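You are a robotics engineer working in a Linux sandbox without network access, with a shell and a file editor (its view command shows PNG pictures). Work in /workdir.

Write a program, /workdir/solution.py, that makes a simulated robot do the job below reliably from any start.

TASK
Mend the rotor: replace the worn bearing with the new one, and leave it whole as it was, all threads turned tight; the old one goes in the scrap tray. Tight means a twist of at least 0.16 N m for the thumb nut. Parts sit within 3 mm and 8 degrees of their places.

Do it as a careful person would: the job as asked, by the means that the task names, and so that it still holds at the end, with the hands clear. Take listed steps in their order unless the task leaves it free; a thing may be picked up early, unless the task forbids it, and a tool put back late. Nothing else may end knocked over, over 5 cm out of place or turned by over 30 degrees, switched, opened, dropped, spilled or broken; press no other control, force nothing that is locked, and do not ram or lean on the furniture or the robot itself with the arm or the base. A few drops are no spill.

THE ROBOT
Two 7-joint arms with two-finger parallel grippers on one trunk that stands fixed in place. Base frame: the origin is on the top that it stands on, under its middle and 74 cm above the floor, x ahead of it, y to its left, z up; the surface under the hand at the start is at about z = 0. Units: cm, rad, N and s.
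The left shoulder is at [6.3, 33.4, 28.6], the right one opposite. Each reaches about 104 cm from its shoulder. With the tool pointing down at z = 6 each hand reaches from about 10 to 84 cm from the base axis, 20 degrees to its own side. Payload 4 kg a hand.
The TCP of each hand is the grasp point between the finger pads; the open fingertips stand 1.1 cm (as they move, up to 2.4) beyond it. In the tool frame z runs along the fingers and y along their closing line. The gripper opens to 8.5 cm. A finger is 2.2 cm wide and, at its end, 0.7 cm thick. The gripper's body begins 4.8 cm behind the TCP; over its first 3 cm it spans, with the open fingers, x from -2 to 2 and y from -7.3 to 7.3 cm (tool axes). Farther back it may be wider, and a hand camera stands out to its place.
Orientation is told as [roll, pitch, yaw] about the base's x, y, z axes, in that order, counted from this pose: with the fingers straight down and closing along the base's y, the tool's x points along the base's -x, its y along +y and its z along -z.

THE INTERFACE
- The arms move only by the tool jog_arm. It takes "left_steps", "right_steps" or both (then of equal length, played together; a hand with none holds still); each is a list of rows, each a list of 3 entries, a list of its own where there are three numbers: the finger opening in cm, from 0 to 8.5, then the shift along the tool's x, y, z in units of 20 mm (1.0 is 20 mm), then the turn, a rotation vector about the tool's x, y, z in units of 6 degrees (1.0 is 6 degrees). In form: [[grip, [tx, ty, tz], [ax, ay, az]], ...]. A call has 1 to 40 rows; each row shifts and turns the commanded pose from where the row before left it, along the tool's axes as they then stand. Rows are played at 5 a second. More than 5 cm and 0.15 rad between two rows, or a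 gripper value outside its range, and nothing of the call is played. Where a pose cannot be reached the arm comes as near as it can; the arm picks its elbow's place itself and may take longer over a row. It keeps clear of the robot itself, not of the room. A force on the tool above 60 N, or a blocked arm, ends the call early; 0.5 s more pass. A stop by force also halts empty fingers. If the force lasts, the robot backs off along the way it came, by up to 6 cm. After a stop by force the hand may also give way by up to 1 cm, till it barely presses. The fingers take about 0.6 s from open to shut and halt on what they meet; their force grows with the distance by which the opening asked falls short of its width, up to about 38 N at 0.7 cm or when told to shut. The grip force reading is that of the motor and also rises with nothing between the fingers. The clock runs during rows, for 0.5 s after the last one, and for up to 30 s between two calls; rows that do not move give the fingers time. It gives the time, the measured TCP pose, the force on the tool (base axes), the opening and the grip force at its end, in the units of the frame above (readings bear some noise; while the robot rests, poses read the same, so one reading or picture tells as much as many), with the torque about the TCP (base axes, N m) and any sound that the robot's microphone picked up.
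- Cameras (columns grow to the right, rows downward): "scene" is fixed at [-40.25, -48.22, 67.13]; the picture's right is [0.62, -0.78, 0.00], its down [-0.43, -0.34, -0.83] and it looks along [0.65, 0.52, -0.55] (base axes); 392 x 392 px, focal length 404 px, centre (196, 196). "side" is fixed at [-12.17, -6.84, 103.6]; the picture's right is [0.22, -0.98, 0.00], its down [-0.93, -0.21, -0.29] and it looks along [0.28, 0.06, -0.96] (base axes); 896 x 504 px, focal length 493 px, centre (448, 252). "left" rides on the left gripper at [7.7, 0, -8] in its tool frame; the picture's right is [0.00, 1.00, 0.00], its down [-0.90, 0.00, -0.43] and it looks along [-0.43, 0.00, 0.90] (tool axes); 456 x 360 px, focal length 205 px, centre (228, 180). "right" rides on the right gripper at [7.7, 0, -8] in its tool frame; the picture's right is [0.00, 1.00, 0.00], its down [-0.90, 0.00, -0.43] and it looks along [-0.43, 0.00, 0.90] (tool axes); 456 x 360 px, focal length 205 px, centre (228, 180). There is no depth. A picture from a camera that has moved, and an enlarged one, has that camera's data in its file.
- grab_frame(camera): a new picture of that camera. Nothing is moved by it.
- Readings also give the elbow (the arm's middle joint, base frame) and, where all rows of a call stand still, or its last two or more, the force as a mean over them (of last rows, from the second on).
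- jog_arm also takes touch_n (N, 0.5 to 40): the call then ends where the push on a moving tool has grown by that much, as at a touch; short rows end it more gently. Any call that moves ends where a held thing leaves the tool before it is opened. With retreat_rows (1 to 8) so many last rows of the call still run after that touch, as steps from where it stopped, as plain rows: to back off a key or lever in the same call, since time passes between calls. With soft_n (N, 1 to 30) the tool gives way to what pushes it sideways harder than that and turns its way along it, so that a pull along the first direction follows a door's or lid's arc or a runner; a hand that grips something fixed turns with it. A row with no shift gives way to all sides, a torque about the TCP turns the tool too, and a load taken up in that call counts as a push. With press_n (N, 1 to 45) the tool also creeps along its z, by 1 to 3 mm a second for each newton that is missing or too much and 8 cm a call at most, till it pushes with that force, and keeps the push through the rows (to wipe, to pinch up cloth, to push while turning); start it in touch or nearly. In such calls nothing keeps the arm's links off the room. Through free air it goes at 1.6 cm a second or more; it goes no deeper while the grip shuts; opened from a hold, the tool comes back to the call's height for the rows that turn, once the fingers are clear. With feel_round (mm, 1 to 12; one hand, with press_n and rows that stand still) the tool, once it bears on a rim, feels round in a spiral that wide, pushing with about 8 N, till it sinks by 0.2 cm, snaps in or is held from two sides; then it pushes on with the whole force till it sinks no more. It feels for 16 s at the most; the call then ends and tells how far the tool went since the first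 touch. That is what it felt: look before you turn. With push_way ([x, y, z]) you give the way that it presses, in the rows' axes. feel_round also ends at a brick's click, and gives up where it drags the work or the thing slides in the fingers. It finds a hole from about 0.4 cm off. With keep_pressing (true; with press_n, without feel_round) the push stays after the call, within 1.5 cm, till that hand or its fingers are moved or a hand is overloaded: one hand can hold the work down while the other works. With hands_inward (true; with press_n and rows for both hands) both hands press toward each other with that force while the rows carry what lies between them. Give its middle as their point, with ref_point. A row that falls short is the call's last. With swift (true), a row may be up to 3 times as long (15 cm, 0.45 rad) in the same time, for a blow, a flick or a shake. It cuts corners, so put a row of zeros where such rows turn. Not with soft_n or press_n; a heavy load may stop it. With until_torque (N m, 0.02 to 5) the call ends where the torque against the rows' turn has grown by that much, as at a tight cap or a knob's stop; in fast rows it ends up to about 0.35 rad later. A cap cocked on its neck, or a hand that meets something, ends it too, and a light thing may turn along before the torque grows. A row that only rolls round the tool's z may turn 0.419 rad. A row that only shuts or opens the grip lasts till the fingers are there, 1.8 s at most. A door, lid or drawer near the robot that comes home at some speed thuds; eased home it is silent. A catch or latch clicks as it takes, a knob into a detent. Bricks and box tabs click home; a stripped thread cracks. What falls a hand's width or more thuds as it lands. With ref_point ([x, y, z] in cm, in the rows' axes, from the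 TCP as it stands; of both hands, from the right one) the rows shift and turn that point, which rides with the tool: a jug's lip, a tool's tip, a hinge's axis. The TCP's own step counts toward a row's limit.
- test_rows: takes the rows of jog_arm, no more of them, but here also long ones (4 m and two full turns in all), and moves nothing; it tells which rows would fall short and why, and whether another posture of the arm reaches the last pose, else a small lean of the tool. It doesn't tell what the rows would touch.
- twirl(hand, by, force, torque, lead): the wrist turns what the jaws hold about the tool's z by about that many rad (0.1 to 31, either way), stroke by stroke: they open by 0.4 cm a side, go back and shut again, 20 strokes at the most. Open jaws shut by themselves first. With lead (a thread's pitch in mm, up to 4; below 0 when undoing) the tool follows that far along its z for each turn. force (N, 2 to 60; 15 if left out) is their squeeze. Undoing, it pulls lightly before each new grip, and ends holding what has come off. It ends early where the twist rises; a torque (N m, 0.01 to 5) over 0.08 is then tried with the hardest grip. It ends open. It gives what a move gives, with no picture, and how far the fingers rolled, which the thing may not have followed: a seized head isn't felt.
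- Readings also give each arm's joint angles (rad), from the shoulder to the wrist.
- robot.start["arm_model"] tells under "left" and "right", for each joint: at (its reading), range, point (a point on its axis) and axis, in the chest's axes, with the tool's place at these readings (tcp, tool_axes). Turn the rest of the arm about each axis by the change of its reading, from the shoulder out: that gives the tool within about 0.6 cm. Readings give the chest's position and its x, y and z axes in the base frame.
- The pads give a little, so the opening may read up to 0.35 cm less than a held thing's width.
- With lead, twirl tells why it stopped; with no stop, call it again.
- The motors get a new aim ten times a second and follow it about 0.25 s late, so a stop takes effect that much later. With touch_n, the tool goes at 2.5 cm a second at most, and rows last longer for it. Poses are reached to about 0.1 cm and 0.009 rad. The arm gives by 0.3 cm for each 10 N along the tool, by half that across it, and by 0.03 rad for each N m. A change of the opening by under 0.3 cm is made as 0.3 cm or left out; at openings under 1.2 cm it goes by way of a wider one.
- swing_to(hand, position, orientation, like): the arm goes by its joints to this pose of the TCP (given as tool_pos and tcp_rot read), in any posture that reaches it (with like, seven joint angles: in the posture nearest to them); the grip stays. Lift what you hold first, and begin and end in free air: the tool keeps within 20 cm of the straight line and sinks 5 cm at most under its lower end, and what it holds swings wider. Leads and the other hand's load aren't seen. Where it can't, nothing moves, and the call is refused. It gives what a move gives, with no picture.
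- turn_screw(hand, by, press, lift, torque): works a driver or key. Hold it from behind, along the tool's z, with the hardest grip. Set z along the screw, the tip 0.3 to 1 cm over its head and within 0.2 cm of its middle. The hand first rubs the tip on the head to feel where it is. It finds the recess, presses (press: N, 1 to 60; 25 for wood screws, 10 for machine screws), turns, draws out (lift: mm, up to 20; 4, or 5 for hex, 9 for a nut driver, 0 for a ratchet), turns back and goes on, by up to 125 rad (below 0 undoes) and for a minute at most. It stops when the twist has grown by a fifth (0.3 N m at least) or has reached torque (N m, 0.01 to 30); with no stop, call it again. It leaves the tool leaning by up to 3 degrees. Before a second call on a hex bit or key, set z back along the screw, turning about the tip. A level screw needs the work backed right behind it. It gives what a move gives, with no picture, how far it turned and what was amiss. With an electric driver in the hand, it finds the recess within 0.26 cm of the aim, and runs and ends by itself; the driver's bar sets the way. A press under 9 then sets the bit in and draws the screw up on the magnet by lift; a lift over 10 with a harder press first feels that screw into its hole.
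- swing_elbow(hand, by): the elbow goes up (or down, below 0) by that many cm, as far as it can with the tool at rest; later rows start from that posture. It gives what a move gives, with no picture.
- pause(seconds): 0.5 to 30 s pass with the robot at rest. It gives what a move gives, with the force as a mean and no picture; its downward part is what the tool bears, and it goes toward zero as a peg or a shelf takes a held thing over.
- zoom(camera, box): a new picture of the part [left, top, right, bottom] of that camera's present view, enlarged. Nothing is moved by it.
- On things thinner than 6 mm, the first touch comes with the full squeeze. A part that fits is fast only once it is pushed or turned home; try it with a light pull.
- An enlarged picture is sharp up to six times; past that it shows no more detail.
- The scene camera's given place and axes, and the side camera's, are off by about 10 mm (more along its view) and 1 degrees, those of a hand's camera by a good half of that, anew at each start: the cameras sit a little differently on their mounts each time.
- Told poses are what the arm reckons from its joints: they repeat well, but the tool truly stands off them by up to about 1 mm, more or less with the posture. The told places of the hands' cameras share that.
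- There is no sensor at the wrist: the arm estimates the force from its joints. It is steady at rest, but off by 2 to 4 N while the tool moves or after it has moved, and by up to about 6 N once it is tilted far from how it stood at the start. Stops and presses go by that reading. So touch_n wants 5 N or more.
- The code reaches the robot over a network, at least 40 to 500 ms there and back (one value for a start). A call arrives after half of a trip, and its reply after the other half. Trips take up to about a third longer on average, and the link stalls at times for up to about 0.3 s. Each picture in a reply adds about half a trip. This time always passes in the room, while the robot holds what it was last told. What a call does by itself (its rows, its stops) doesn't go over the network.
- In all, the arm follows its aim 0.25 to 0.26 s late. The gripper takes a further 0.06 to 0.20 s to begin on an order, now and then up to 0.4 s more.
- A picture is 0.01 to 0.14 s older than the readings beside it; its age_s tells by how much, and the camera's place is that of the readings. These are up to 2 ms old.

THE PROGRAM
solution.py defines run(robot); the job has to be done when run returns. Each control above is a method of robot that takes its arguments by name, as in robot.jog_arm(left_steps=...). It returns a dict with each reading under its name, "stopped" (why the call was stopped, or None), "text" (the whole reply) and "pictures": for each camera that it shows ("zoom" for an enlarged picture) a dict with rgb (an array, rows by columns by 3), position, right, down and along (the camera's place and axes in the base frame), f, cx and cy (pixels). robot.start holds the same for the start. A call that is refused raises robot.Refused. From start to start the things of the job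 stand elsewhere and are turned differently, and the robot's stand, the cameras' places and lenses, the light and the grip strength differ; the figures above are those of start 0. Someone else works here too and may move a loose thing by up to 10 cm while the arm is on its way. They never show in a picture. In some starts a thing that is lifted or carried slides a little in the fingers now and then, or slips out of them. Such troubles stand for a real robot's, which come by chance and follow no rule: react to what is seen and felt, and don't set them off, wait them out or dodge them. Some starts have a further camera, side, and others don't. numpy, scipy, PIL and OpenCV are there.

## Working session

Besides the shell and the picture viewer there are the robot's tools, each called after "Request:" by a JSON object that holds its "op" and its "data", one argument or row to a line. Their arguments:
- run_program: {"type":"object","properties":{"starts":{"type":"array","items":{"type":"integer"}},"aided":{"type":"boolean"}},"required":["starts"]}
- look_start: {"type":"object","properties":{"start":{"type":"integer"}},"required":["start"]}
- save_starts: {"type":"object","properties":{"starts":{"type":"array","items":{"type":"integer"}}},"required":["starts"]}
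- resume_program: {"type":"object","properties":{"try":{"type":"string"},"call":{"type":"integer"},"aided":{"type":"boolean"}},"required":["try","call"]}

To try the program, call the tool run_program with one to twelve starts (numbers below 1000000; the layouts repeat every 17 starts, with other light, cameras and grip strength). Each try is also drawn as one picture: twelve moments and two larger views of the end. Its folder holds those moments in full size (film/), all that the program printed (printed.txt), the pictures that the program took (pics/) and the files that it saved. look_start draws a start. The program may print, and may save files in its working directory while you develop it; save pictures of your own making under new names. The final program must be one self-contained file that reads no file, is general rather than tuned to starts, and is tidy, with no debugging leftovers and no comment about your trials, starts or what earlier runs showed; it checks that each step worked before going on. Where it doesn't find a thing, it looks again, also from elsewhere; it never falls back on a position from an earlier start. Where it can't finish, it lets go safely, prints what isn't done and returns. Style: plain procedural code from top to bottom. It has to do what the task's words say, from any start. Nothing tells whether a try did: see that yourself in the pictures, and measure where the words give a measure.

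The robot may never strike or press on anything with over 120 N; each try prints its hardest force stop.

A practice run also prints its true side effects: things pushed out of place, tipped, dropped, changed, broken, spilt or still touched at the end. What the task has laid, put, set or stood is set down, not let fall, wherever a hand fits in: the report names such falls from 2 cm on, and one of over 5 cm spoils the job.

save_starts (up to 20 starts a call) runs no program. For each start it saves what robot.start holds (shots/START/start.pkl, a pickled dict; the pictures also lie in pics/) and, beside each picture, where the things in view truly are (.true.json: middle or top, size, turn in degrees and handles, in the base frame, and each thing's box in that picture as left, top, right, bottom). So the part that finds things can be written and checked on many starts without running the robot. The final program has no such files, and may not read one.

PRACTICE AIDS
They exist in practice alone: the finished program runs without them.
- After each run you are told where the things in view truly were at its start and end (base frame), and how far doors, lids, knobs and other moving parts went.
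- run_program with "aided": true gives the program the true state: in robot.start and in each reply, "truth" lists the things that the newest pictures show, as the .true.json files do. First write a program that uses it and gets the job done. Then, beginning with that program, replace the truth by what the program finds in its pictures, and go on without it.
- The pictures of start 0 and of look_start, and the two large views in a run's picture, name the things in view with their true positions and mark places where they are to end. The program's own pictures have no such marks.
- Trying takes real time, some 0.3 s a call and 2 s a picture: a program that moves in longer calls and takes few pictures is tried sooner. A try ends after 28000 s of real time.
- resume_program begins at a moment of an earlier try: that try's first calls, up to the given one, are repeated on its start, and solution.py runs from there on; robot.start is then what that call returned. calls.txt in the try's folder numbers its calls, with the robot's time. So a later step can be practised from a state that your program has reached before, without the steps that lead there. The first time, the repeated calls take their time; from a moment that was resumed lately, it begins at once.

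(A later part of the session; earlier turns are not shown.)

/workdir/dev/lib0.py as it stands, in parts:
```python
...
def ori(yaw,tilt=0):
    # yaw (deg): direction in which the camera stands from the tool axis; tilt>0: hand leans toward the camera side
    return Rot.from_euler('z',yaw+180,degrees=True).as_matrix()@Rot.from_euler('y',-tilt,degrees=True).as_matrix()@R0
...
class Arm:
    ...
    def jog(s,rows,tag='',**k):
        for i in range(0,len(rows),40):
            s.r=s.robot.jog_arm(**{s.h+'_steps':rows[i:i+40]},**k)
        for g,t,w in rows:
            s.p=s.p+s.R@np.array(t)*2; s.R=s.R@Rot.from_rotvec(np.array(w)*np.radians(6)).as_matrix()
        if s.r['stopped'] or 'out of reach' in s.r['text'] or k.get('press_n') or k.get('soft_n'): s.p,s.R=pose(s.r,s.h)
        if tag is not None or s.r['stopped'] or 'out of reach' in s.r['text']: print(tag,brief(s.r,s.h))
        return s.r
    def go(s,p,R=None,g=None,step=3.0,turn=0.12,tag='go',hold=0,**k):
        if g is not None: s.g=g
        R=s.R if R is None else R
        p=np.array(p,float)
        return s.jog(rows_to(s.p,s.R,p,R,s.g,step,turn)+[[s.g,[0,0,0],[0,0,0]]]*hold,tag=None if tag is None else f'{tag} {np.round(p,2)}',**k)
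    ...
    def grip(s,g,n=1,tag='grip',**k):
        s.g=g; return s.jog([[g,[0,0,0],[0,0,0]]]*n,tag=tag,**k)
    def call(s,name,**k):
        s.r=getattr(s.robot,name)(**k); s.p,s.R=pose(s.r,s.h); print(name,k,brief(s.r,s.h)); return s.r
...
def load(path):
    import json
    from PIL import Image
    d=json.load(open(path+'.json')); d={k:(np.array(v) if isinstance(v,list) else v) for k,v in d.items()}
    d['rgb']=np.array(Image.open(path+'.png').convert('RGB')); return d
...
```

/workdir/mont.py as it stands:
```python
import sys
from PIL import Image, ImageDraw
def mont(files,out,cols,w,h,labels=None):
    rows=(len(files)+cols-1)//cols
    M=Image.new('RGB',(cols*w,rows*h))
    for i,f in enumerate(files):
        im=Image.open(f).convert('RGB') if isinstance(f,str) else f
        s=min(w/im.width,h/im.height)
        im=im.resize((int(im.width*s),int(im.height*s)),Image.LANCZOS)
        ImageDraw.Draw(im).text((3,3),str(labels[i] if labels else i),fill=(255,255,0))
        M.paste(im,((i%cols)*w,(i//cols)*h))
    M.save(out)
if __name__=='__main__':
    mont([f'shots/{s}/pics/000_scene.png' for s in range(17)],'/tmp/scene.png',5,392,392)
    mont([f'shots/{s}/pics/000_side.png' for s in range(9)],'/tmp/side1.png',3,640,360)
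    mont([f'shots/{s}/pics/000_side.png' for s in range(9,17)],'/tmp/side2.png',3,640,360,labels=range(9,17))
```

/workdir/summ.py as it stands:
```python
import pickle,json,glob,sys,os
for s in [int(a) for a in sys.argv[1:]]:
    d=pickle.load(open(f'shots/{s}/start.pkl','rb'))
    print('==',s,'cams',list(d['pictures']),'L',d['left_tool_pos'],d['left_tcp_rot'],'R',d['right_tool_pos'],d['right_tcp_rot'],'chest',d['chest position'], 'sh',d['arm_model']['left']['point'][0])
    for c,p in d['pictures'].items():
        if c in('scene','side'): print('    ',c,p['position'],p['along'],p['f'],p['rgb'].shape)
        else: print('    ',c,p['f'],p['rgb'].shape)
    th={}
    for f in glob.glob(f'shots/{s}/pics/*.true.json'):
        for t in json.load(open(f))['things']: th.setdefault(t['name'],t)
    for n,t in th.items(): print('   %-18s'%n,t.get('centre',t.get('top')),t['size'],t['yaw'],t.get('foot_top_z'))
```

```bash
cd /workdir; ls shots/0 shots/0/pics; cat shots/0/pics/000_scene.true.json | head -c 3000; cat dev/ov.py dev/show.py dev/summ.py; cat runs/008_start0/printed.txt | tail -80
```

```text
shots/0:
pics
start.pkl

shots/0/pics:
000_left.json
000_left.png
000_left.true.json
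000_right.json
000_right.png
000_right.true.json
000_scene.json
000_scene.png
000_scene.true.json
000_side.json
000_side.png
000_side.true.json
{"time_s": 0.0, "things": [{"name": "new bearing", "centre": [7.6, -20.1, 0.6], "size": [4.2, 4.2, 1.2], "yaw": -156.0, "tilt": 0, "foot_top_z": [0.0, 1.2], "box": [226, 312, 246, 332]}, {"name": "wash arm", "centre": [9.8, -5.0, 6.0], "size": [31.6, 4.8, 2.6], "yaw": -90.0, "tilt": 0, "foot_top_z": [4.7, 7.3], "box": [136, 235, 249, 305]}, {"name": "spacer", "centre": [9.8, -5.0, 8.3], "size": [2.7, 2.7, 2.0], "yaw": -90.0, "tilt": 0, "foot_top_z": [7.3, 9.3], "box": [179, 260, 192, 266]}, {"name": "slide ring", "centre": [9.8, -5.0, 9.7], "size": [4.0, 4.0, 0.8], "yaw": -90.0, "tilt": 0, "foot_top_z": [9.3, 10.1], "box": [176, 251, 194, 262]}, {"name": "rinse arm", "centre": [9.8, -5.0, 11.3], "size": [27.0, 3.4, 2.5], "yaw": -65.0, "tilt": 0, "foot_top_z": [10.1, 12.6], "box": [132, 236, 247, 261]}, {"name": "thumb nut", "centre": [9.8, -5.0, 13.1], "size": [3.4, 3.4, 1.7], "yaw": -90.0, "tilt": 0, "foot_top_z": [12.2, 13.9], "box": [176, 234, 193, 248]}, {"name": "worn bearing", "centre": [9.8, -5.0, 4.1], "size": [4.2, 4.2, 1.2], "yaw": -90.0, "tilt": 0, "foot_top_z": [3.5, 4.7], "box": [177, 276, 192, 281]}, {"name": "scrap tray", "top": [24.9, 25.9, 0.4], "size": [11.4, 8.4], "yaw": -76.0}, {"name": "leaflet", "centre": [47.8, 3.0, 13.3], "size": [42.0, 19.3, 26.5], "yaw": -95.0, "tilt": 0, "foot_top_z": [0.0, 26.5], "box": [174, 96, 333, 240]}, {"name": "lid", "centre": [50.3, -55.0, 10.6], "size": [11.8, 11.8, 1.0], "yaw": -84.0, "tilt": 0, "foot_top_z": [10.2, 11.1]}, {"name": "soda crystals tub", "centre": [50.3, -55.0, 5.4], "size": [11.0, 11.0, 10.7], "yaw": -84.0, "tilt": 0, "foot_top_z": [0.0, 10.7]}]}import sys; sys.path.insert(0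,'/workdir/dev'); sys.path.insert(0,'/workdir')
from lib0 import *
import cv2
from PIL import Image
def up(pic,s,box=None):
    q=dict(pic); im=pic['rgb']
    x0,y0=0,0
    if box is not None:
        x0,y0,x1,y1=box; im=im[y0:y1,x0:x1]
    q['rgb']=cv2.resize(im,None,fx=s,fy=s,interpolation=cv2.INTER_CUBIC)
    q['f']=pic['f']*s;q['cx']=(pic['cx']-x0)*s;q['cy']=(pic['cy']-y0)*s
    return q
def line(pic,P,col=(255,255,0),closed=False):
    uv=proj(pic,P)-0.5
    cv2.polylines(pic['rgb'],[np.round(uv*16).astype(np.int32)],closed,col,1,cv2.LINE_AA,4)
def circ(c,r,n=48):
    t=np.linspace(0,2*np.pi,n+1); return np.array(c)+r*np.stack([np.cos(t),np.sin(t),0*t],1)
def box(pic,lo,hi,col=(255,255,0)):
    for z in (lo[2],hi[2]): line(pic,[[lo[0],lo[1],z],[hi[0],lo[1],z],[hi[0],hi[1],z],[lo[0],hi[1],z]],col,True)
    for x in (lo[0],hi[0]):
        for y in (lo[1],hi[1]): line(pic,[[x,y,lo[2]],[x,y,hi[2]]],col)
import sys,glob; sys.path.insert(0,'/workdir')
from mont import mont
d=sys.argv[1]; lo=int(sys.argv[2]) if len(sys.argv)>2 else 1; hi=int(sys.argv[3]) if len(sys.argv)>3 else 9999
cols=int(sys.argv[4]) if len(sys.argv)>4 else 3
w=int(sys.argv[5]) if len(sys.argv)>5 else 600
f=[x for x in sorted(glob.glob(glob.glob(f'/workdir/runs/{d}*')[0]+'/pics/*.png')) if lo<=int(x.split('/')[-1].split('_')[0])<=hi]
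print(len(f))
mont(f,'/tmp/a.png',cols,w,int(w*360/456),labels=[x.split('/')[-1] for x in f])
   TRUE rinse arm [9.8, -5.1, 15.9] -65.0 0 [14.6, 17.2]
slide [ 9.81 -4.99 13.5 ] t=457.6 p=[9.79, -5.0, 13.39] rot=[-0.002, 0.0, -1.131] F=[1.4, 0.4, -1.4] M=[0.04, 0.3, 0.19] w=3.4 g=35.8 
   TRUE rinse arm [9.8, -5.1, 11.6] -65.0 0 [10.3, 13.0]
touch [ 9.81 -4.99 12.8 ] t=459.7 p=[9.79, -4.98, 13.12] rot=[-0.002, 0.0, -1.131] F=[0.9, 1.0, 1.6] M=[-0.28, 0.13, 0.22] w=3.4 g=36.0 ['stopped in row 6 (right hand): the force on the tool changed by as much as was asked; the commanded pose now l']
   TRUE rinse arm [9.8, -5.1, 11.3] -65.0 0 [10.1, 12.6]
--take thumb nut
grip t=472.7 p=[30.59, -18.96, 3.31] rot=[0.001, 0.004, -2.093] F=[1.5, 0.5, 1.3] M=[-0.16, 0.39, 0.15] w=3.4 g=32.2 
lift [ 30.5  -18.9    7.15] t=474.6 p=[30.58, -18.94, 7.34] rot=[0.001, 0.004, -2.093] F=[1.6, 0.5, -0.4] M=[-0.08, 0.28, 0.19] w=3.4 g=31.8 
   TRUE thumb nut [30.6, -18.9, 4.9] -34.0 0 [4.0, 5.7]
go [ 9.81 -4.99 17.6 ] t=481.9 p=[9.87, -5.01, 17.59] rot=[0.004, -0.004, -0.349] F=[2.2, 0.6, 0.5] M=[-0.09, 0.38, 0.09] w=3.4 g=32.0 
touch [ 9.81 -4.99 15.7 ] t=484.7 p=[9.85, -4.96, 16.97] rot=[0.004, -0.004, -0.349] F=[1.3, 0.2, 1.2] M=[-0.08, 0.24, 0.04] w=3.4 g=32.3 ['stopped in row 6 (right hand): the force on the tool changed by as much as was asked; the commanded pose now l']
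   TRUE thumb nut [9.8, -5.0, 14.5] 66.0 0 [13.7, 15.4]
turn 0a [ 9.85 -4.96 16.81] t=488.9 p=[9.84, -5.05, 16.9] rot=[0.0, -0.005, -2.449] F=[0.6, -0.1, 0.6] M=[-0.02, 0.25, 0.13] w=3.4 g=32.6 
turn 0b [ 9.85 -4.96 16.76] t=491.3 p=[9.8, -5.0, 16.81] rot=[-0.005, 0.003, 1.742] F=[1.1, -0.1, 0.9] M=[0.02, 0.18, 0.24] w=3.4 g=32.1 
   TRUE thumb nut [9.8, -5.0, 14.3] -175.0 0 [13.5, 15.2]
turn 1a [ 9.85 -4.96 16.7 ] t=501.7 p=[9.75, -5.04, 16.76] rot=[-0.002, -0.003, -2.449] F=[0.0, -2.4, -0.5] M=[0.2, 0.42, 0.18] w=3.36 g=33.3 
turn 1b [ 9.85 -4.96 16.65] t=504.2 p=[9.8, -4.92, 16.7] rot=[-0.002, -0.005, 1.743] F=[-0.3, 1.4, -0.3] M=[0.16, 0.33, 0.14] w=3.36 g=32.7 
   TRUE thumb nut [9.8, -5.0, 13.9] -55.0 0 [13.0, 14.7]
turn 2a [ 9.85 -4.96 16.59] t=514.9 p=[9.81, -5.0, 16.63] rot=[-0.003, -0.004, -2.44] F=[1.2, -0.2, 0.8] M=[-0.06, 0.24, 0.2] w=3.36 g=34.0 
turn 2b [ 9.85 -4.96 16.54] t=517.5 p=[9.8, -4.97, 16.58] rot=[-0.002, -0.002, 1.742] F=[1.5, 0.0, 3.6] M=[-0.18, 0.35, 0.17] w=3.36 g=34.0 
   TRUE thumb nut [9.8, -5.0, 13.8] 64.0 0 [12.9, 14.6]
turn 3a [ 9.85 -4.96 16.48] t=528.0 p=[9.77, -5.01, 16.47] rot=[-0.004, 0.0, -2.447] F=[2.5, -1.2, 0.0] M=[0.25, 0.44, 0.16] w=3.36 g=34.2 
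turn 3b [ 9.85 -4.96 16.43] t=530.6 p=[9.8, -4.95, 16.41] rot=[-0.002, -0.002, 1.744] F=[-0.9, 2.7, 0.1] M=[0.05, 0.37, 0.15] w=3.36 g=34.0 
   TRUE thumb nut [9.8, -5.0, 13.7] -177.0 0 [12.8, 14.5]
turn 4a [ 9.85 -4.96 16.37] t=540.8 p=[9.8, -5.0, 16.34] rot=[-0.004, -0.002, -2.44] F=[3.6, -2.0, 0.2] M=[0.36, 0.55, 0.16] w=3.36 g=30.6 
turn 4b [ 9.85 -4.96 16.32] t=544.1 p=[9.8, -4.97, 16.3] rot=[0.0, -0.004, 1.744] F=[0.1, 3.3, 1.7] M=[-0.08, 0.26, 0.19] w=3.36 g=37.3 
   TRUE thumb nut [9.8, -5.0, 13.6] -57.0 0 [12.7, 14.4]
turn 5a [ 9.85 -4.96 16.26] t=554.4 p=[9.8, -5.01, 16.19] rot=[-0.004, 0.0, -2.445] F=[4.0, -0.7, -0.1] M=[0.04, 0.5, 0.14] w=3.36 g=30.3 
turn 5b [ 9.85 -4.96 16.21] t=557.0 p=[9.81, -4.98, 16.14] rot=[0.0, 0.002, 1.747] F=[-0.3, 1.9, 0.4] M=[0.01, 0.29, 0.31] w=3.36 g=30.3 
   TRUE thumb nut [9.8, -5.0, 13.5] 62.0 0 [12.6, 14.3]
turn 6a [ 9.85 -4.96 16.15] t=568.4 p=[9.8, -4.99, 16.08] rot=[-0.004, -0.003, -2.442] F=[2.7, -0.1, -0.3] M=[-0.04, 0.49, 0.16] w=3.36 g=37.0 
turn 6b [ 9.85 -4.96 16.1 ] t=571.1 p=[9.79, -4.96, 16.03] rot=[-0.001, 0.002, 1.749] F=[3.3, 1.3, 0.0] M=[0.02, 0.62, 0.07] w=3.36 g=37.1 
   TRUE thumb nut [9.8, -5.0, 13.4] -179.0 0 [12.5, 14.2]
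turn 7a [ 9.85 -4.96 16.04] t=581.5 p=[9.81, -4.98, 15.88] rot=[-0.002, -0.002, -2.44] F=[2.8, -0.3, -0.2] M=[0.19, 0.65, 0.18] w=3.32 g=30.8 
turn 7b [ 9.85 -4.96 15.99] t=584.6 p=[9.81, -4.97, 15.83] rot=[-0.002, -0.002, 1.745] F=[2.3, -0.5, -0.4] M=[-0.05, 0.34, 0.14] w=3.32 g=30.4 
   TRUE thumb nut [9.8, -5.0, 13.3] -62.0 0 [12.4, 14.1]
turn 8a [ 9.85 -4.96 15.93] t=596.1 p=[9.82, -4.97, 15.76] rot=[-0.005, 0.0, -2.44] F=[3.0, 3.6, 0.4] M=[0.05, 0.53, 0.03] w=3.32 g=37.2 
turn 8b [ 9.85 -4.96 15.88] t=597.8 p=[9.82, -4.98, 15.74] rot=[-0.005, -0.003, -3.011] F=[0.7, 1.8, 1.4] M=[-0.11, 0.0, 0.23] w=3.32 g=37.0 ['stopped in row 3 (right hand): the torque grew by the amount asked; the commanded pose is now the measured one']
   TRUE thumb nut [9.8, -5.0, 13.2] 144.0 0 [12.3, 14.0]
clock: 597.8
left_tool_pos: [36.01, 10.82, 41.94]
left_tcp_rot: [0.0, 0.0, 0.0]
left_contact_force: [0.6, -0.6, -0.5]
left_moment: [0.01, 0.02, 0.07]
left_width: 8.52
left_grasp_force: 0.1
left_joint angles: [0.588, 0.145, -0.056, 1.342, 0.009, 1.655, 2.499]
left_elbow: [11.29, 30.09, 70.21]
right_tool_pos: [9.82, -4.98, 15.74]
right_tcp_rot: [-0.005, -0.003, -3.011]
right_contact_force: [0.7, 1.8, 1.4]
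right_moment: [-0.11, 0.0, 0.23]
right_width: 3.32
right_grasp_force: 37.0
right_joint angles: [1.78, 0.171, 0.408, 2.25, -0.11, 0.733, -1.164]
right_elbow: [5.0, -25.71, 70.01]
right joints allow a turn about the tool's z of: [2.967, -5.934]
chest position: [0.0, 0.01, 28.58]
chest axes: [[1.0, 0.0, 0.0], [0.0, 1.0, 0.0], [0.0, 0.0, 1.0]]
stopped in row 3 (right hand): the torque grew by the amount asked; the commanded pose is now the measured one
   TRUE thumb nut [9.8, -5.0, 13.2] 144.0 0 [12.3, 14.0]
more 6deg t=599.4 p=[9.82, -4.98, 15.74] rot=[-0.005, -0.005, -3.115] F=[1.9, 0.0, 0.5] M=[0.1, 0.23, 0.07] w=3.32 g=37.4 
   TRUE thumb nut [9.8, -5.0, 13.2] 138.0 0 [12.3, 14.0]
more 6deg t=601.1 p=[9.82, -4.98, 15.74] rot=[-0.005, -0.005, 3.061] F=[0.3, 1.8, -0.4] M=[-0.33, 0.12, 0.19] w=3.32 g=37.6 
   TRUE thumb nut [9.8, -5.0, 13.2] 132.0 0 [12.3, 14.0]
more 6deg t=602.8 p=[9.82, -4.98, 15.73] rot=[-0.005, -0.005, 2.957] F=[0.7, 0.5, 0.7] M=[-0.08, 0.2, 0.02] w=3.32 g=37.5 
   TRUE thumb nut [9.8, -5.0, 13.2] 126.0 0 [12.3, 14.0]
more 6deg t=604.5 p=[9.82, -4.98, 15.73] rot=[-0.005, -0.005, 2.859] F=[1.7, 0.4, 0.0] M=[-0.11, 0.34, 0.19] w=3.32 g=36.9 
   TRUE thumb nut [9.8, -5.0, 13.2] 121.0 0 [12.3, 14.0]
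more 6deg t=606.2 p=[9.82, -4.98, 15.73] rot=[-0.005, -0.005, 2.752] F=[1.6, 0.0, -0.2] M=[0.02, 0.28, 0.33] w=3.32 g=37.3 
   TRUE thumb nut [9.8, -5.0, 13.2] 114.0 0 [12.3, 14.0]
more 6deg t=607.9 p=[9.82, -4.99, 15.73] rot=[-0.003, -0.009, 2.642] F=[0.6, 0.8, 0.5] M=[-0.04, 0.24, 0.07] w=3.32 g=36.9 
   TRUE thumb nut [9.8, -5.0, 13.2] 108.0 0 [12.3, 14.0]
more 6deg t=609.5 p=[9.83, -4.99, 15.72] rot=[-0.003, -0.009, 2.541] F=[0.3, -0.3, 0.1] M=[0.22, -0.25, 0.17] w=3.32 g=37.1 
   TRUE thumb nut [9.8, -5.0, 13.2] 102.0 0 [12.3, 14.0]
more 6deg t=611.3 p=[9.82, -4.99, 15.72] rot=[-0.004, -0.009, 2.433] F=[-0.5, -0.6, 0.5] M=[-0.09, 0.07, 0.23] w=3.28 g=37.0 
   TRUE thumb nut [9.8, -5.0, 13.2] 96.0 0 [12.3, 14.0]
grip t=612.6 p=[9.83, -4.98, 15.72] rot=[0.005, -0.01, 2.433] F=[-0.7, -0.5, -0.1] M=[-0.06, -0.08, 0.24] w=4.4 g=0.0 
go [ 9.82 -4.98 20.74] t=613.8 p=[9.86, -5.01, 20.81] rot=[0.003, -0.012, 2.433] F=[0.0, -0.1, -0.4] M=[-0.05, 0.02, -0.02] w=4.4 g=0.0 
real 945.3440251350403cat: dev/summ.py: No such file or directory
```

```bash
cd /workdir; cat mont.py summ.py; python3 - <<'E'
import json,glob,pickle
for s in range(17):
    T={}
    for f in glob.glob(f'shots/{s}/pics/*.true.json'):
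        for t in json.load(open(f))['things']: T[t['name']]=t
    st=pickle.load(open(f'shots/{s}/start.pkl','rb'))
    def c(n):
        t=T.get(n)
        if not t: return None
        p=t.get('centre',t.get('top')); return (p[0],p[1],t['yaw'])
    print(s,list(st['pictures']),'rot',c('wash arm'),'rinse',c('rinse arm') and c('rinse arm')[2],'nb',c('new bearing'),'tray',c('scrap tray'),'leaf',c('leaflet'),'tub',c('soda crystals tub'),[n for n in T if n not in('wash arm','rinse arm','new bearing','scrap tray','leaflet','soda crystals tub','lid','spacer','slide ring','thumb nut','worn bearing')])
E
```

```text
import sys
from PIL import Image, ImageDraw
def mont(files,out,cols,w,h,labels=None):
    rows=(len(files)+cols-1)//cols
    M=Image.new('RGB',(cols*w,rows*h))
    for i,f in enumerate(files):
        im=Image.open(f).convert('RGB') if isinstance(f,str) else f
        s=min(w/im.width,h/im.height)
        im=im.resize((int(im.width*s),int(im.height*s)),Image.LANCZOS)
        ImageDraw.Draw(im).text((3,3),str(labels[i] if labels else i),fill=(255,255,0))
        M.paste(im,((i%cols)*w,(i//cols)*h))
    M.save(out)
if __name__=='__main__':
    mont([f'shots/{s}/pics/000_scene.png' for s in range(17)],'/tmp/scene.png',5,392,392)
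    mont([f'shots/{s}/pics/000_side.png' for s in range(9)],'/tmp/side1.png',3,640,360)
    mont([f'shots/{s}/pics/000_side.png' for s in range(9,17)],'/tmp/side2.png',3,640,360,labels=range(9,17))
import pickle,json,glob,sys,os
for s in [int(a) for a in sys.argv[1:]]:
    d=pickle.load(open(f'shots/{s}/start.pkl','rb'))
    print('==',s,'cams',list(d['pictures']),'L',d['left_tool_pos'],d['left_tcp_rot'],'R',d['right_tool_pos'],d['right_tcp_rot'],'chest',d['chest position'], 'sh',d['arm_model']['left']['point'][0])
    for c,p in d['pictures'].items():
        if c in('scene','side'): print('    ',c,p['position'],p['along'],p['f'],p['rgb'].shape)
        else: print('    ',c,p['f'],p['rgb'].shape)
    th={}
    for f in glob.glob(f'shots/{s}/pics/*.true.json'):
        for t in json.load(open(f))['things']: th.setdefault(t['name'],t)
    for n,t in th.items(): print('   %-18s'%n,t.get('centre',t.get('top')),t['size'],t['yaw'],t.get('foot_top_z'))
0 ['scene', 'right', 'left', 'side'] rot (9.8, -5.0, -90.0) rinse -65.0 nb (7.6, -20.1, -156.0) tray (24.9, 25.9, -76.0) leaf (47.8, 3.0, -95.0) tub (50.3, -55.0, -84.0) []
1 ['scene', 'right', 'left', 'side'] rot (9.8, -5.0, -90.0) rinse -65.0 nb (19.3, -12.6, 50.0) tray (13.1, 13.4, -64.0) leaf (52.1, -0.1, -90.0) tub (50.3, -55.0, -84.0) []
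2 ['scene', 'right', 'left', 'side'] rot (9.8, -5.0, -90.0) rinse -65.0 nb (18.4, 3.4, -129.0) tray (18.0, 21.9, -106.0) leaf (49.0, 2.1, -81.0) tub None []
3 ['scene', 'right', 'left', 'side'] rot (10.5, -24.9, -45.0) rinse -20.0 nb (33.1, -32.7, -63.0) tray (16.9, -10.1, 177.0) leaf (43.7, -6.2, -51.0) tub None []
4 ['scene', 'right', 'left', 'side'] rot (9.8, -5.0, -90.0) rinse -65.0 nb (5.0, -15.3, -54.0) tray (21.3, 28.0, -79.0) leaf (48.3, -3.0, -90.0) tub (50.3, -55.0, -84.0) []
5 ['scene', 'right', 'left', 'side'] rot (9.8, -5.0, -90.0) rinse -65.0 nb (32.3, -21.4, -148.0) tray (25.0, 20.1, -58.0) leaf (50.2, -0.7, -91.0) tub None []
6 ['scene', 'right', 'left', 'side'] rot (15.2, 10.0, 90.0) rinse 115.0 nb (-0.2, 9.5, -90.0) tray (4.2, -15.8, 101.0) leaf None tub None []
7 ['scene', 'right', 'left', 'side'] rot (9.8, 5.0, -90.0) rinse -65.0 nb (27.5, -18.5, 72.0) tray (23.6, 25.1, -127.0) leaf (50.0, -6.7, -97.0) tub None []
8 ['scene', 'right', 'left', 'side'] rot (9.8, -5.0, -90.0) rinse -65.0 nb (18.6, -20.7, -161.0) tray (22.1, 17.8, -95.0) leaf (52.1, 6.9, -91.0) tub (50.3, -55.0, -84.0) []
9 ['scene', 'right', 'left', 'side'] rot (15.2, 0.0, 90.0) rinse 115.0 nb (11.2, -11.4, -117.0) tray (0.4, -15.9, 83.0) leaf None tub None []
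10 ['scene', 'right', 'left', 'side'] rot (9.8, 5.0, -90.0) rinse -65.0 nb (22.9, 1.5, 103.0) tray (26.1, 31.1, -128.0) leaf (49.8, 9.3, -91.0) tub None []
11 ['scene', 'right', 'left', 'side'] rot (9.8, -5.0, -90.0) rinse -65.0 nb (30.7, -11.8, 0.0) tray (19.1, 25.0, -124.0) leaf (50.5, -9.5, -95.0) tub None []
12 ['scene', 'right', 'left', 'side'] rot (3.4, 17.8, -135.0) rinse -133.0 nb (3.5, -8.3, 48.0) tray (31.6, 32.6, -149.0) leaf (36.5, 1.2, -147.0) tub None []
13 ['scene', 'right', 'left', 'side'] rot (9.8, 0.0, -90.0) rinse -65.0 nb (22.0, -21.3, 120.0) tray (28.7, 26.5, -66.0) leaf (50.5, -7.4, -89.0) tub None []
14 ['scene', 'right', 'left', 'side'] rot (9.8, -5.0, -90.0) rinse -65.0 nb (16.0, -18.8, 21.0) tray (27.8, 19.6, -68.0) leaf (50.6, 3.4, -89.0) tub None []
15 ['scene', 'right', 'left', 'side'] rot (9.8, 5.0, -90.0) rinse -65.0 nb (18.7, -21.1, -159.0) tray (21.2, 33.6, -90.0) leaf (51.4, 9.2, -88.0) tub None []
16 ['scene', 'right', 'left', 'side'] rot (10.2, -5.0, 90.0) rinse 115.0 nb (14.8, 6.6, -117.0) tray (3.1, -19.3, 85.0) leaf None tub None []
```

```bash
cd /workdir; python3 - <<'E'
from mont import mont
mont([f'shots/{s}/pics/000_scene.png' for s in range(17)],'/tmp/a.png',5,392,392,labels=[str(s) for s in range(17)])
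E
```

```text
(no output)
```

View /tmp/a.png

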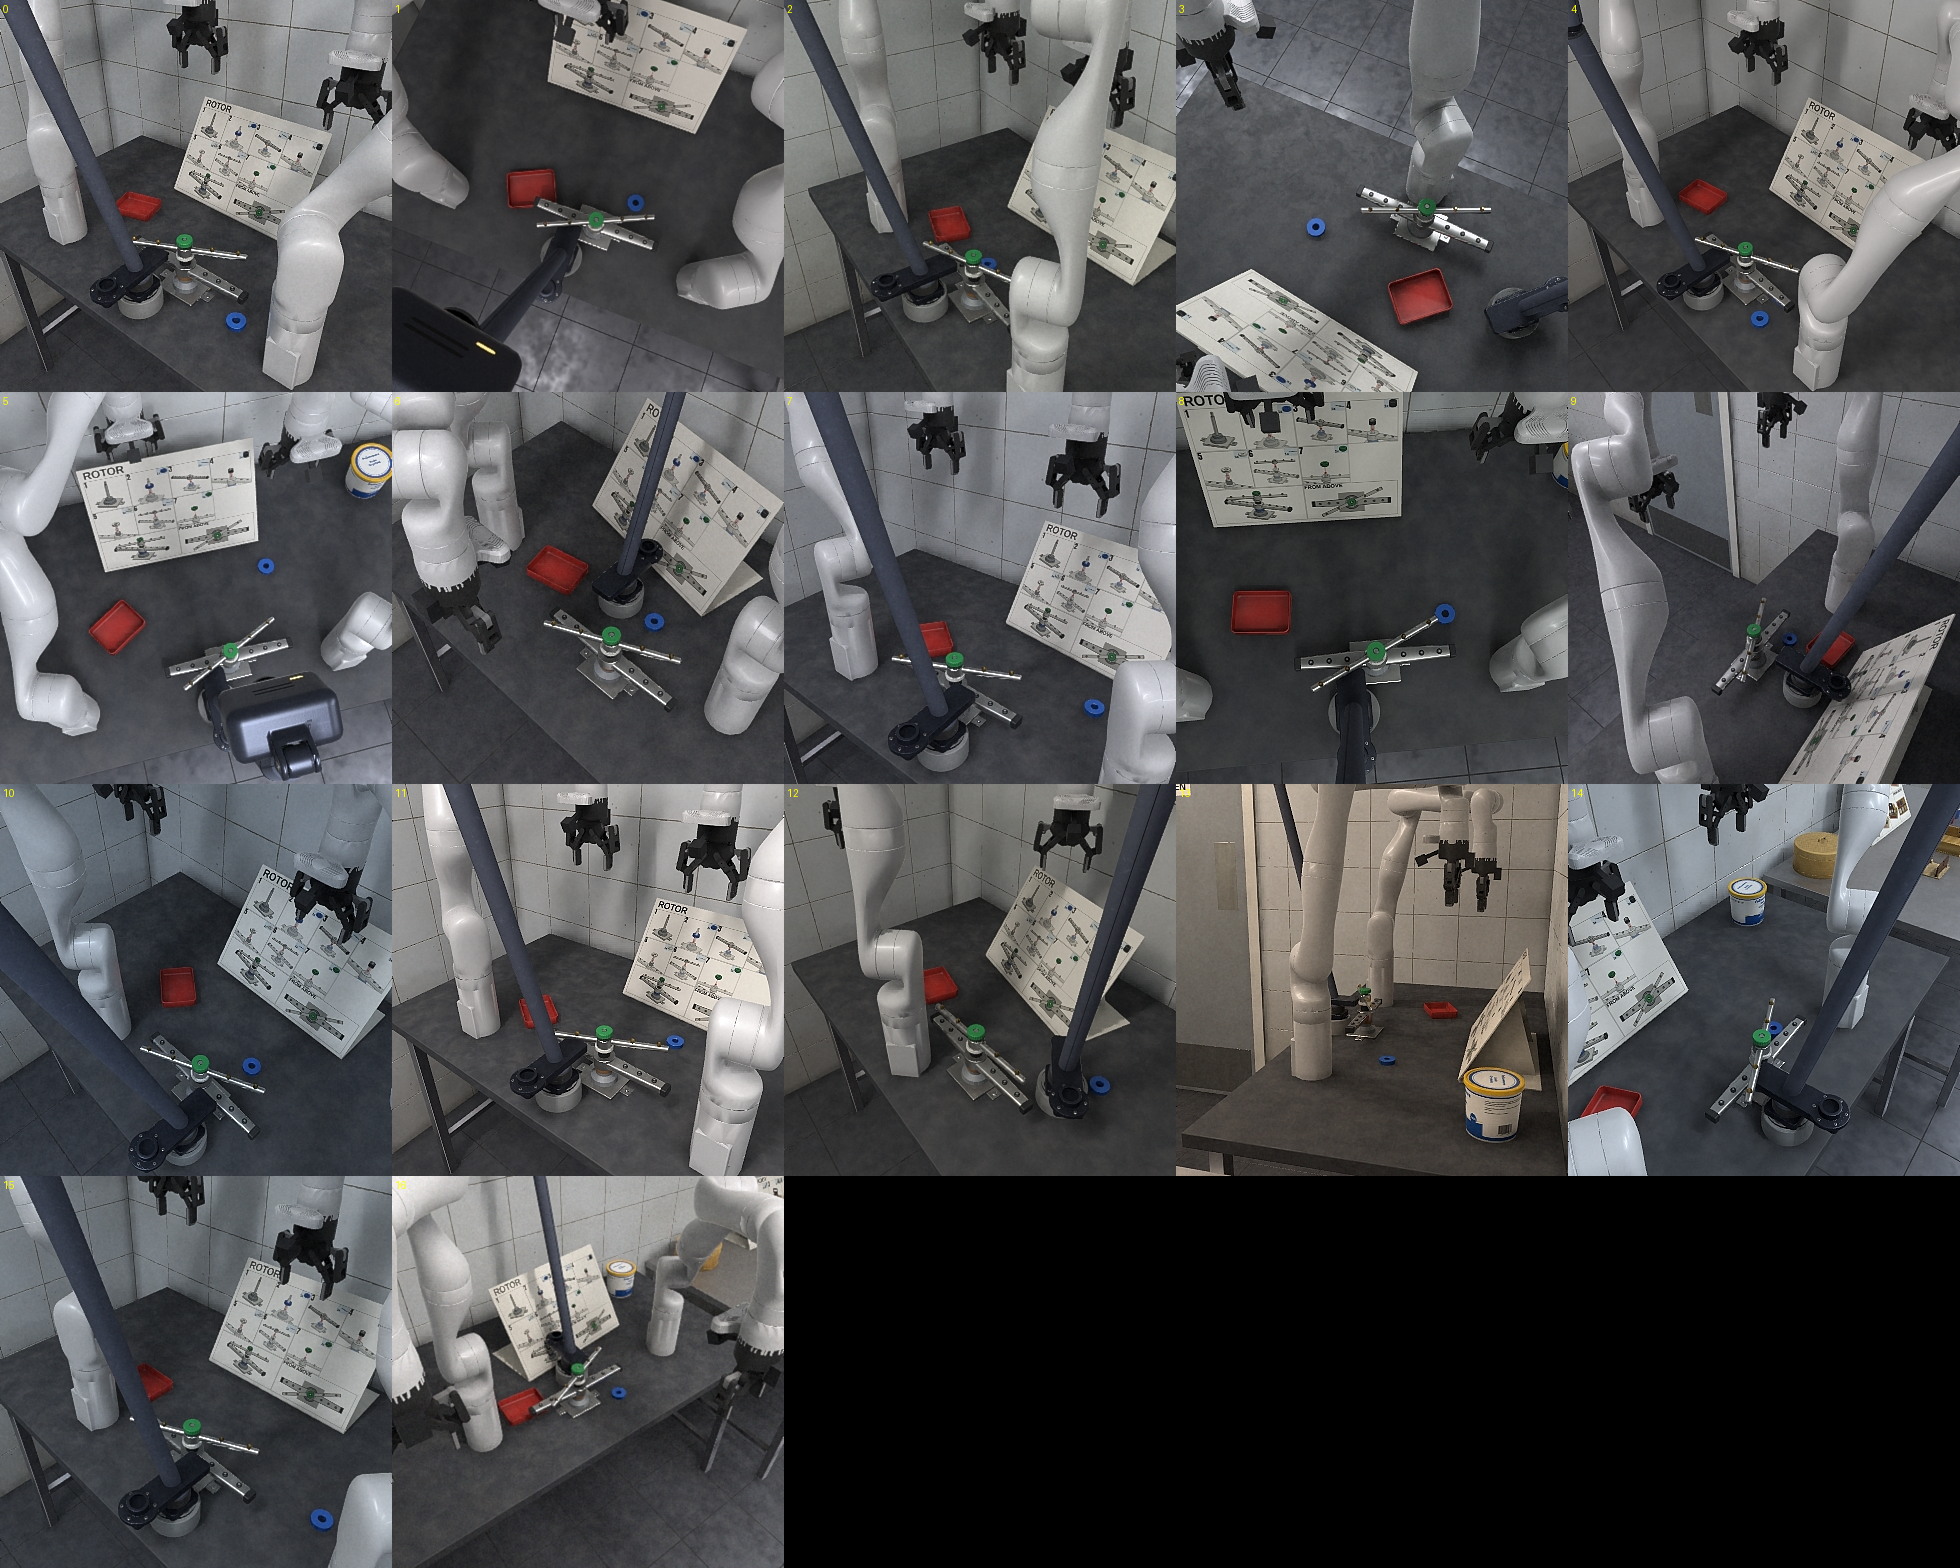

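```bash
cd /workdir; cp solution.py dev/probe008.py; cat > solution.py <<'E'
import sys,time; sys.path.insert(0,'/workdir/dev')
from lib0 import *
def run(robot):
    a=Arm(robot,'right'); a.g=4.6
    S=[np.array(t['centre']) for t in a.r['truth'] if t['name']=='thumb nut'][0]
    Z=lambda z:np.array([S[0],S[1],z],float)
    def nut():
        for t in a.r['truth']:
            if t['name']=='thumb nut': return t['yaw'],t['centre'][2]
    def show(tag):
        r=a.r; print(tag,r['clock'],'hand yaw %.1f'%np.degrees(r['right_tcp_rot'][2]),'z',r['right_tool_pos'][2],'F',r['right_contact_force'],'M',r['right_moment'],'w',r['right_width'],'g',r['right_grasp_force'],nut(),[l[:90] for l in r['text'].split('\n') if not l.startswith(('left_','right_','chest','clock','right joints','left joints'))])
    a.go(Z(25),tag=None); a.go(Z(21),ori(30),turn=0.14,tag=None); a.go(Z(15.3),tag=None,hold=2); show('open')
    a.call('pause',seconds=1); show('open pause')
    a.grip(0,tag=None); show('shut'); a.call('pause',seconds=1); show('shut pause')
    def roll(deg,n,hold=0,**k): a.jog([[a.g,[0,0,-deg/360*0.15/2/n],[0,0,-deg/6/n]]]*n+[[a.g,[0,0,0],[0,0,0]]]*hold,tag=None,**k); show(f'roll {deg}')
    for i in range(8): roll(2,1,3)
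    for i in range(3): roll(10,1,3)
    roll(74,4,3)
    for i in range(3): roll(-20,2,3)
    for i in range(4): roll(-10,1,3)
    for i in range(24): roll(-3,1,3)
    a.grip(4.6,tag=None); show('open'); a.call('pause',seconds=1); show('open pause')
    a.go(a.p+[0,0,5],tag=None)
E
```

```text
(no output)
```

Request:
{"op": "run_program", "data": {
  "starts": [0,13],
  "aided": true
}}

```text
start 0: the program ran to its end; ended at 95 s after 52 calls; force stops 0; side effects: none; picture: runs/009_start0/film.png
truly, at the start (base frame, cm): new bearing middle [7.6, -20.1, 0.6], turned -156.0 degrees; wash arm middle [9.8, -5.0, 6.0], turned -90.0 degrees; spacer middle [9.8, -5.0, 8.3], turned -90.0 degrees; slide ring middle [9.8, -5.0, 9.7], turned -90.0 degrees; rinse arm middle [9.8, -5.0, 11.3], turned -65.0 degrees; thumb nut middle [9.8, -5.0, 13.1], turned -90.0 degrees; worn bearing middle [9.8, -5.0, 4.1], turned -90.0 degrees; scrap tray top [24.9, 25.9, 0.4], turned -76.0 degrees; leaflet middle [47.8, 3.0, 13.3], turned -95.0 degrees; lid middle [50.3, -55.0, 10.6], turned -84.0 degrees; soda crystals tub middle [50.3, -55.0, 5.4], turned -84.0 degrees
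truly, at the end (base frame, cm): new bearing middle [7.6, -20.1, 0.6], turned -156.0 degrees; wash arm middle [9.8, -5.0, 6.0], turned -90.0 degrees; spacer middle [9.8, -5.0, 8.3], turned -90.0 degrees; slide ring middle [9.8, -5.0, 9.7], turned -90.0 degrees; rinse arm middle [9.8, -5.0, 11.3], turned -65.0 degrees; thumb nut middle [9.8, -5.0, 13.1], turned -90.0 degrees; worn bearing middle [9.8, -5.0, 4.1], turned -90.0 degrees; scrap tray top [24.9, 25.9, 0.4], turned -76.0 degrees; leaflet middle [47.8, 3.0, 13.3], turned -95.0 degrees; scrap tray middle [24.9, 25.9, 1.3], turned -76.0 degrees
2.0, 13.1) []
roll -3 57.9 hand yaw -144.6 z 15.36 F [1.8, -0.4, -0.1] M [0.03, 0.38, 0.37] w 3.4 g 38.2 (-85.0, 13.1) []
roll -3 59.5 hand yaw -147.4 z 15.36 F [1.8, 0.0, 0.0] M [-0.05, 0.23, 0.34] w 3.4 g 37.5 (-88.0, 13.1) []
roll -3 61.2 hand yaw -150.2 z 15.36 F [1.7, -0.2, 0.2] M [0.04, 0.4, 0.49] w 3.4 g 37.9 (-90.0, 13.1) []
roll -3 63.0 hand yaw -153.2 z 15.36 F [0.8, 0.8, 1.0] M [-0.13, 0.1, 0.52] w 3.4 g 38.1 (-90.0, 13.1) []
roll -3 64.7 hand yaw -156.5 z 15.36 F [0.4, 0.3, 0.0] M [-0.14, 0.23, 0.22] w 3.36 g 38.1 (-90.0, 13.1) []
roll -3 66.5 hand yaw -159.7 z 15.36 F [1.5, 0.3, 0.1] M [-0.04, 0.46, 0.1] w 3.36 g 38.0 (-90.0, 13.1) []
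roll -3 68.2 hand yaw -162.7 z 15.36 F [1.7, 0.6, 0.9] M [-0.17, 0.4, 0.29] w 3.32 g 37.5 (-90.0, 13.1) []
roll -3 70.0 hand yaw -165.2 z 15.37 F [1.2, 1.5, 0.9] M [-0.21, 0.24, 0.44] w 3.28 g 37.6 (-90.0, 13.1) []
roll -3 71.7 hand yaw -167.9 z 15.37 F [0.1, 1.6, -0.2] M [0.02, 0.44, 0.74] w 3.32 g 38.5 (-90.0, 13.1) []
roll -3 73.4 hand yaw -170.9 z 15.37 F [1.4, -0.1, 0.8] M [-0.02, 0.19, 0.67] w 3.36 g 37.7 (-90.0, 13.1) []
roll -3 75.1 hand yaw -173.8 z 15.37 F [-0.8, 2.3, -0.6] M [-0.09, 0.34, 0.59] w 3.36 g 37.8 (-90.0, 13.1) []
roll -3 76.8 hand yaw -177.2 z 15.37 F [0.9, 1.0, 0.4] M [-0.07, 0.25, 0.52] w 3.4 g 37.8 (-90.0, 13.1) []
roll -3 78.5 hand yaw 179.7 z 15.37 F [2.0, 1.2, -0.5] M [-0.2, 0.21, 0.55] w 3.4 g 37.2 (-90.0, 13.1) []
roll -3 80.2 hand yaw 176.6 z 15.36 F [1.1, 0.7, 0.0] M [-0.04, 0.36, 0.29] w 3.4 g 38.1 (-90.0, 13.1) []
roll -3 81.9 hand yaw 173.6 z 15.36 F [1.0, 0.3, -0.2] M [0.08, 0.15, 0.39] w 3.36 g 38.2 (-90.0, 13.1) []
roll -3 83.7 hand yaw 170.5 z 15.36 F [0.1, 1.7, 0.0] M [-0.26, 0.22, 0.2] w 3.36 g 38.0 (-90.0, 13.1) []
roll -3 85.4 hand yaw 167.4 z 15.36 F [1.2, 0.9, 0.8] M [-0.13, 0.16, 0.21] w 3.32 g 38.0 (-90.0, 13.1) []
roll -3 87.1 hand yaw 164.8 z 15.36 F [0.5, -0.2, 0.8] M [0.05, 0.16, 0.45] w 3.28 g 37.9 (-90.0, 13.1) []
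roll -3 88.8 hand yaw 162.2 z 15.36 F [0.9, 0.1, 0.6] M [-0.1, 0.25, 0.72] w 3.32 g 38.0 (-90.0, 13.1) []
roll -3 90.5 hand yaw 159.1 z 15.35 F [1.3, -0.4, 0.8] M [0.06, 0.31, 0.64] w 3.36 g 37.8 (-90.0, 13.1) []
open 91.8 hand yaw 158.1 z 15.35 F [1.2, 0.3, 0.8] M [-0.12, 0.24, 0.0] w 4.64 g 0.0 (-90.0, 13.1) []
pause {'seconds': 1} t=93.8 p=[9.79, -4.99, 15.35] rot=[0.002, -0.003, 2.759] F=[1.0, 0.2, 0.7] M=[-0.11, 0.22, 0.01] w=4.64 g=0.0 
open pause 93.8 hand yaw 158.1 z 15.35 F [1.0, 0.2, 0.7] M [-0.11, 0.22, 0.01] w 4.64 g 0.0 (-90.0, 13.1) []

start 13: the program ran to its end; ended at 83 s after 52 calls; force stops 0; side effects: none; picture: runs/009_start13/film.png
truly, at the start (base frame, cm): new bearing middle [22.0, -21.3, 0.6], turned 120.0 degrees; wash arm middle [9.8, 0.0, 6.0], turned -90.0 degrees; spacer middle [9.8, 0.0, 8.3], turned -90.0 degrees; slide ring middle [9.8, 0.0, 9.7], turned -90.0 degrees; rinse arm middle [9.8, 0.0, 11.3], turned -65.0 degrees; thumb nut middle [9.8, 0.0, 13.1], turned -90.0 degrees; scrap tray top [28.7, 26.5, 0.4], turned -66.0 degrees; leaflet middle [50.5, -7.4, 13.3], turned -89.0 degrees; scrap tray middle [28.7, 26.5, 1.3], turned -66.0 degrees
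truly, at the end (base frame, cm): new bearing middle [22.0, -21.3, 0.6], turned 120.0 degrees; wash arm middle [9.8, 0.0, 6.0], turned -90.0 degrees; spacer middle [9.8, 0.0, 8.3], turned -90.0 degrees; slide ring middle [9.8, 0.0, 9.7], turned -90.0 degrees; rinse arm middle [9.8, 0.0, 11.3], turned -65.0 degrees; thumb nut middle [9.8, 0.0, 13.1], turned -90.0 degrees; scrap tray top [28.7, 26.5, 0.4], turned -66.0 degrees; scrap tray middle [28.7, 26.5, 1.3], turned -66.0 degrees; leaflet middle [50.5, -7.4, 13.3], turned -89.0 degrees
.4 z 15.4 F [-1.6, 1.4, 0.6] M [-0.38, -0.23, 0.19] w 3.39 g 39.7 (-83.0, 13.1) []
roll -3 51.7 hand yaw -147.4 z 15.4 F [-1.3, 1.3, -0.2] M [-0.4, -0.09, 0.23] w 3.39 g 39.9 (-86.0, 13.1) []
roll -3 53.2 hand yaw -150.6 z 15.4 F [-1.5, 0.8, 0.9] M [-0.26, -0.19, 0.15] w 3.39 g 39.7 (-89.0, 13.1) []
roll -3 54.6 hand yaw -153.4 z 15.36 F [-2.2, -0.7, -0.1] M [0.05, -0.21, 0.19] w 3.39 g 39.6 (-90.0, 13.1) []
roll -3 56.1 hand yaw -156.6 z 15.37 F [-1.6, -0.8, 0.5] M [0.08, 0.03, 0.22] w 3.36 g 40.1 (-90.0, 13.1) []
roll -3 57.5 hand yaw -159.5 z 15.37 F [-0.2, -1.1, -0.4] M [0.01, -0.11, 0.08] w 3.36 g 39.2 (-90.0, 13.1) []
roll -3 59.0 hand yaw -162.6 z 15.37 F [0.6, -0.5, 0.7] M [-0.15, 0.01, 0.03] w 3.31 g 39.8 (-90.0, 13.1) []
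roll -3 60.4 hand yaw -165.1 z 15.37 F [1.4, -1.2, 0.6] M [0.2, 0.19, 0.43] w 3.28 g 39.7 (-90.0, 13.1) []
roll -3 61.9 hand yaw -167.7 z 15.36 F [-0.8, -1.4, -0.1] M [0.07, 0.04, 0.68] w 3.31 g 40.1 (-90.0, 13.1) []
roll -3 63.3 hand yaw -170.7 z 15.37 F [-1.7, -0.2, 0.9] M [-0.21, 0.07, 0.6] w 3.36 g 39.9 (-90.0, 13.1) []
roll -3 64.8 hand yaw -173.8 z 15.37 F [1.7, -0.9, 0.4] M [0.0, 0.08, 0.38] w 3.36 g 39.7 (-90.0, 13.1) []
roll -3 67.0 hand yaw -177.0 z 15.37 F [-1.7, 0.6, 0.5] M [-0.04, -0.1, 0.42] w 3.39 g 39.7 (-90.0, 13.1) []
roll -3 68.5 hand yaw 179.8 z 15.38 F [-1.4, 0.6, 0.1] M [0.04, -0.14, 0.52] w 3.39 g 40.1 (-90.0, 13.1) []
roll -3 69.9 hand yaw 176.7 z 15.39 F [-0.3, -0.1, 0.2] M [0.07, -0.18, 0.39] w 3.39 g 39.7 (-90.0, 13.1) []
roll -3 71.5 hand yaw 173.6 z 15.4 F [-1.0, -0.1, 0.3] M [-0.06, -0.13, 0.22] w 3.36 g 40.0 (-90.0, 13.1) []
roll -3 73.0 hand yaw 170.3 z 15.4 F [-0.9, 0.3, 0.5] M [-0.03, -0.1, 0.11] w 3.36 g 39.3 (-90.0, 13.1) []
roll -3 74.5 hand yaw 167.5 z 15.41 F [-0.5, -0.9, 0.4] M [0.04, -0.12, 0.11] w 3.31 g 39.8 (-90.0, 13.1) []
roll -3 75.9 hand yaw 164.8 z 15.42 F [-2.5, -0.2, 0.6] M [-0.01, -0.11, 0.49] w 3.28 g 39.6 (-90.0, 13.1) []
roll -3 77.4 hand yaw 162.2 z 15.42 F [-0.2, -1.8, 0.1] M [0.26, -0.05, 0.56] w 3.31 g 39.5 (-90.0, 13.1) []
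roll -3 78.8 hand yaw 159.4 z 15.43 F [-1.5, -0.4, -0.2] M [0.06, -0.22, 0.68] w 3.36 g 40.0 (-90.0, 13.1) []
open 80.6 hand yaw 157.9 z 15.4 F [-0.1, -0.2, 0.4] M [-0.23, 0.02, 0.02] w 4.64 g 0.1 (-90.0, 13.1) []
pause {'seconds': 1} t=82.3 p=[9.76, 0.03, 15.43] rot=[-0.002, 0.002, 2.756] F=[0.0, -0.1, 0.5] M=[-0.23, 0.03, 0.02] w=4.64 g=0.1 
open pause 82.3 hand yaw 157.9 z 15.43 F [0.0, -0.1, 0.5] M [-0.23, 0.03, 0.02] w 4.64 g 0.1 (-90.0, 13.1) []
```

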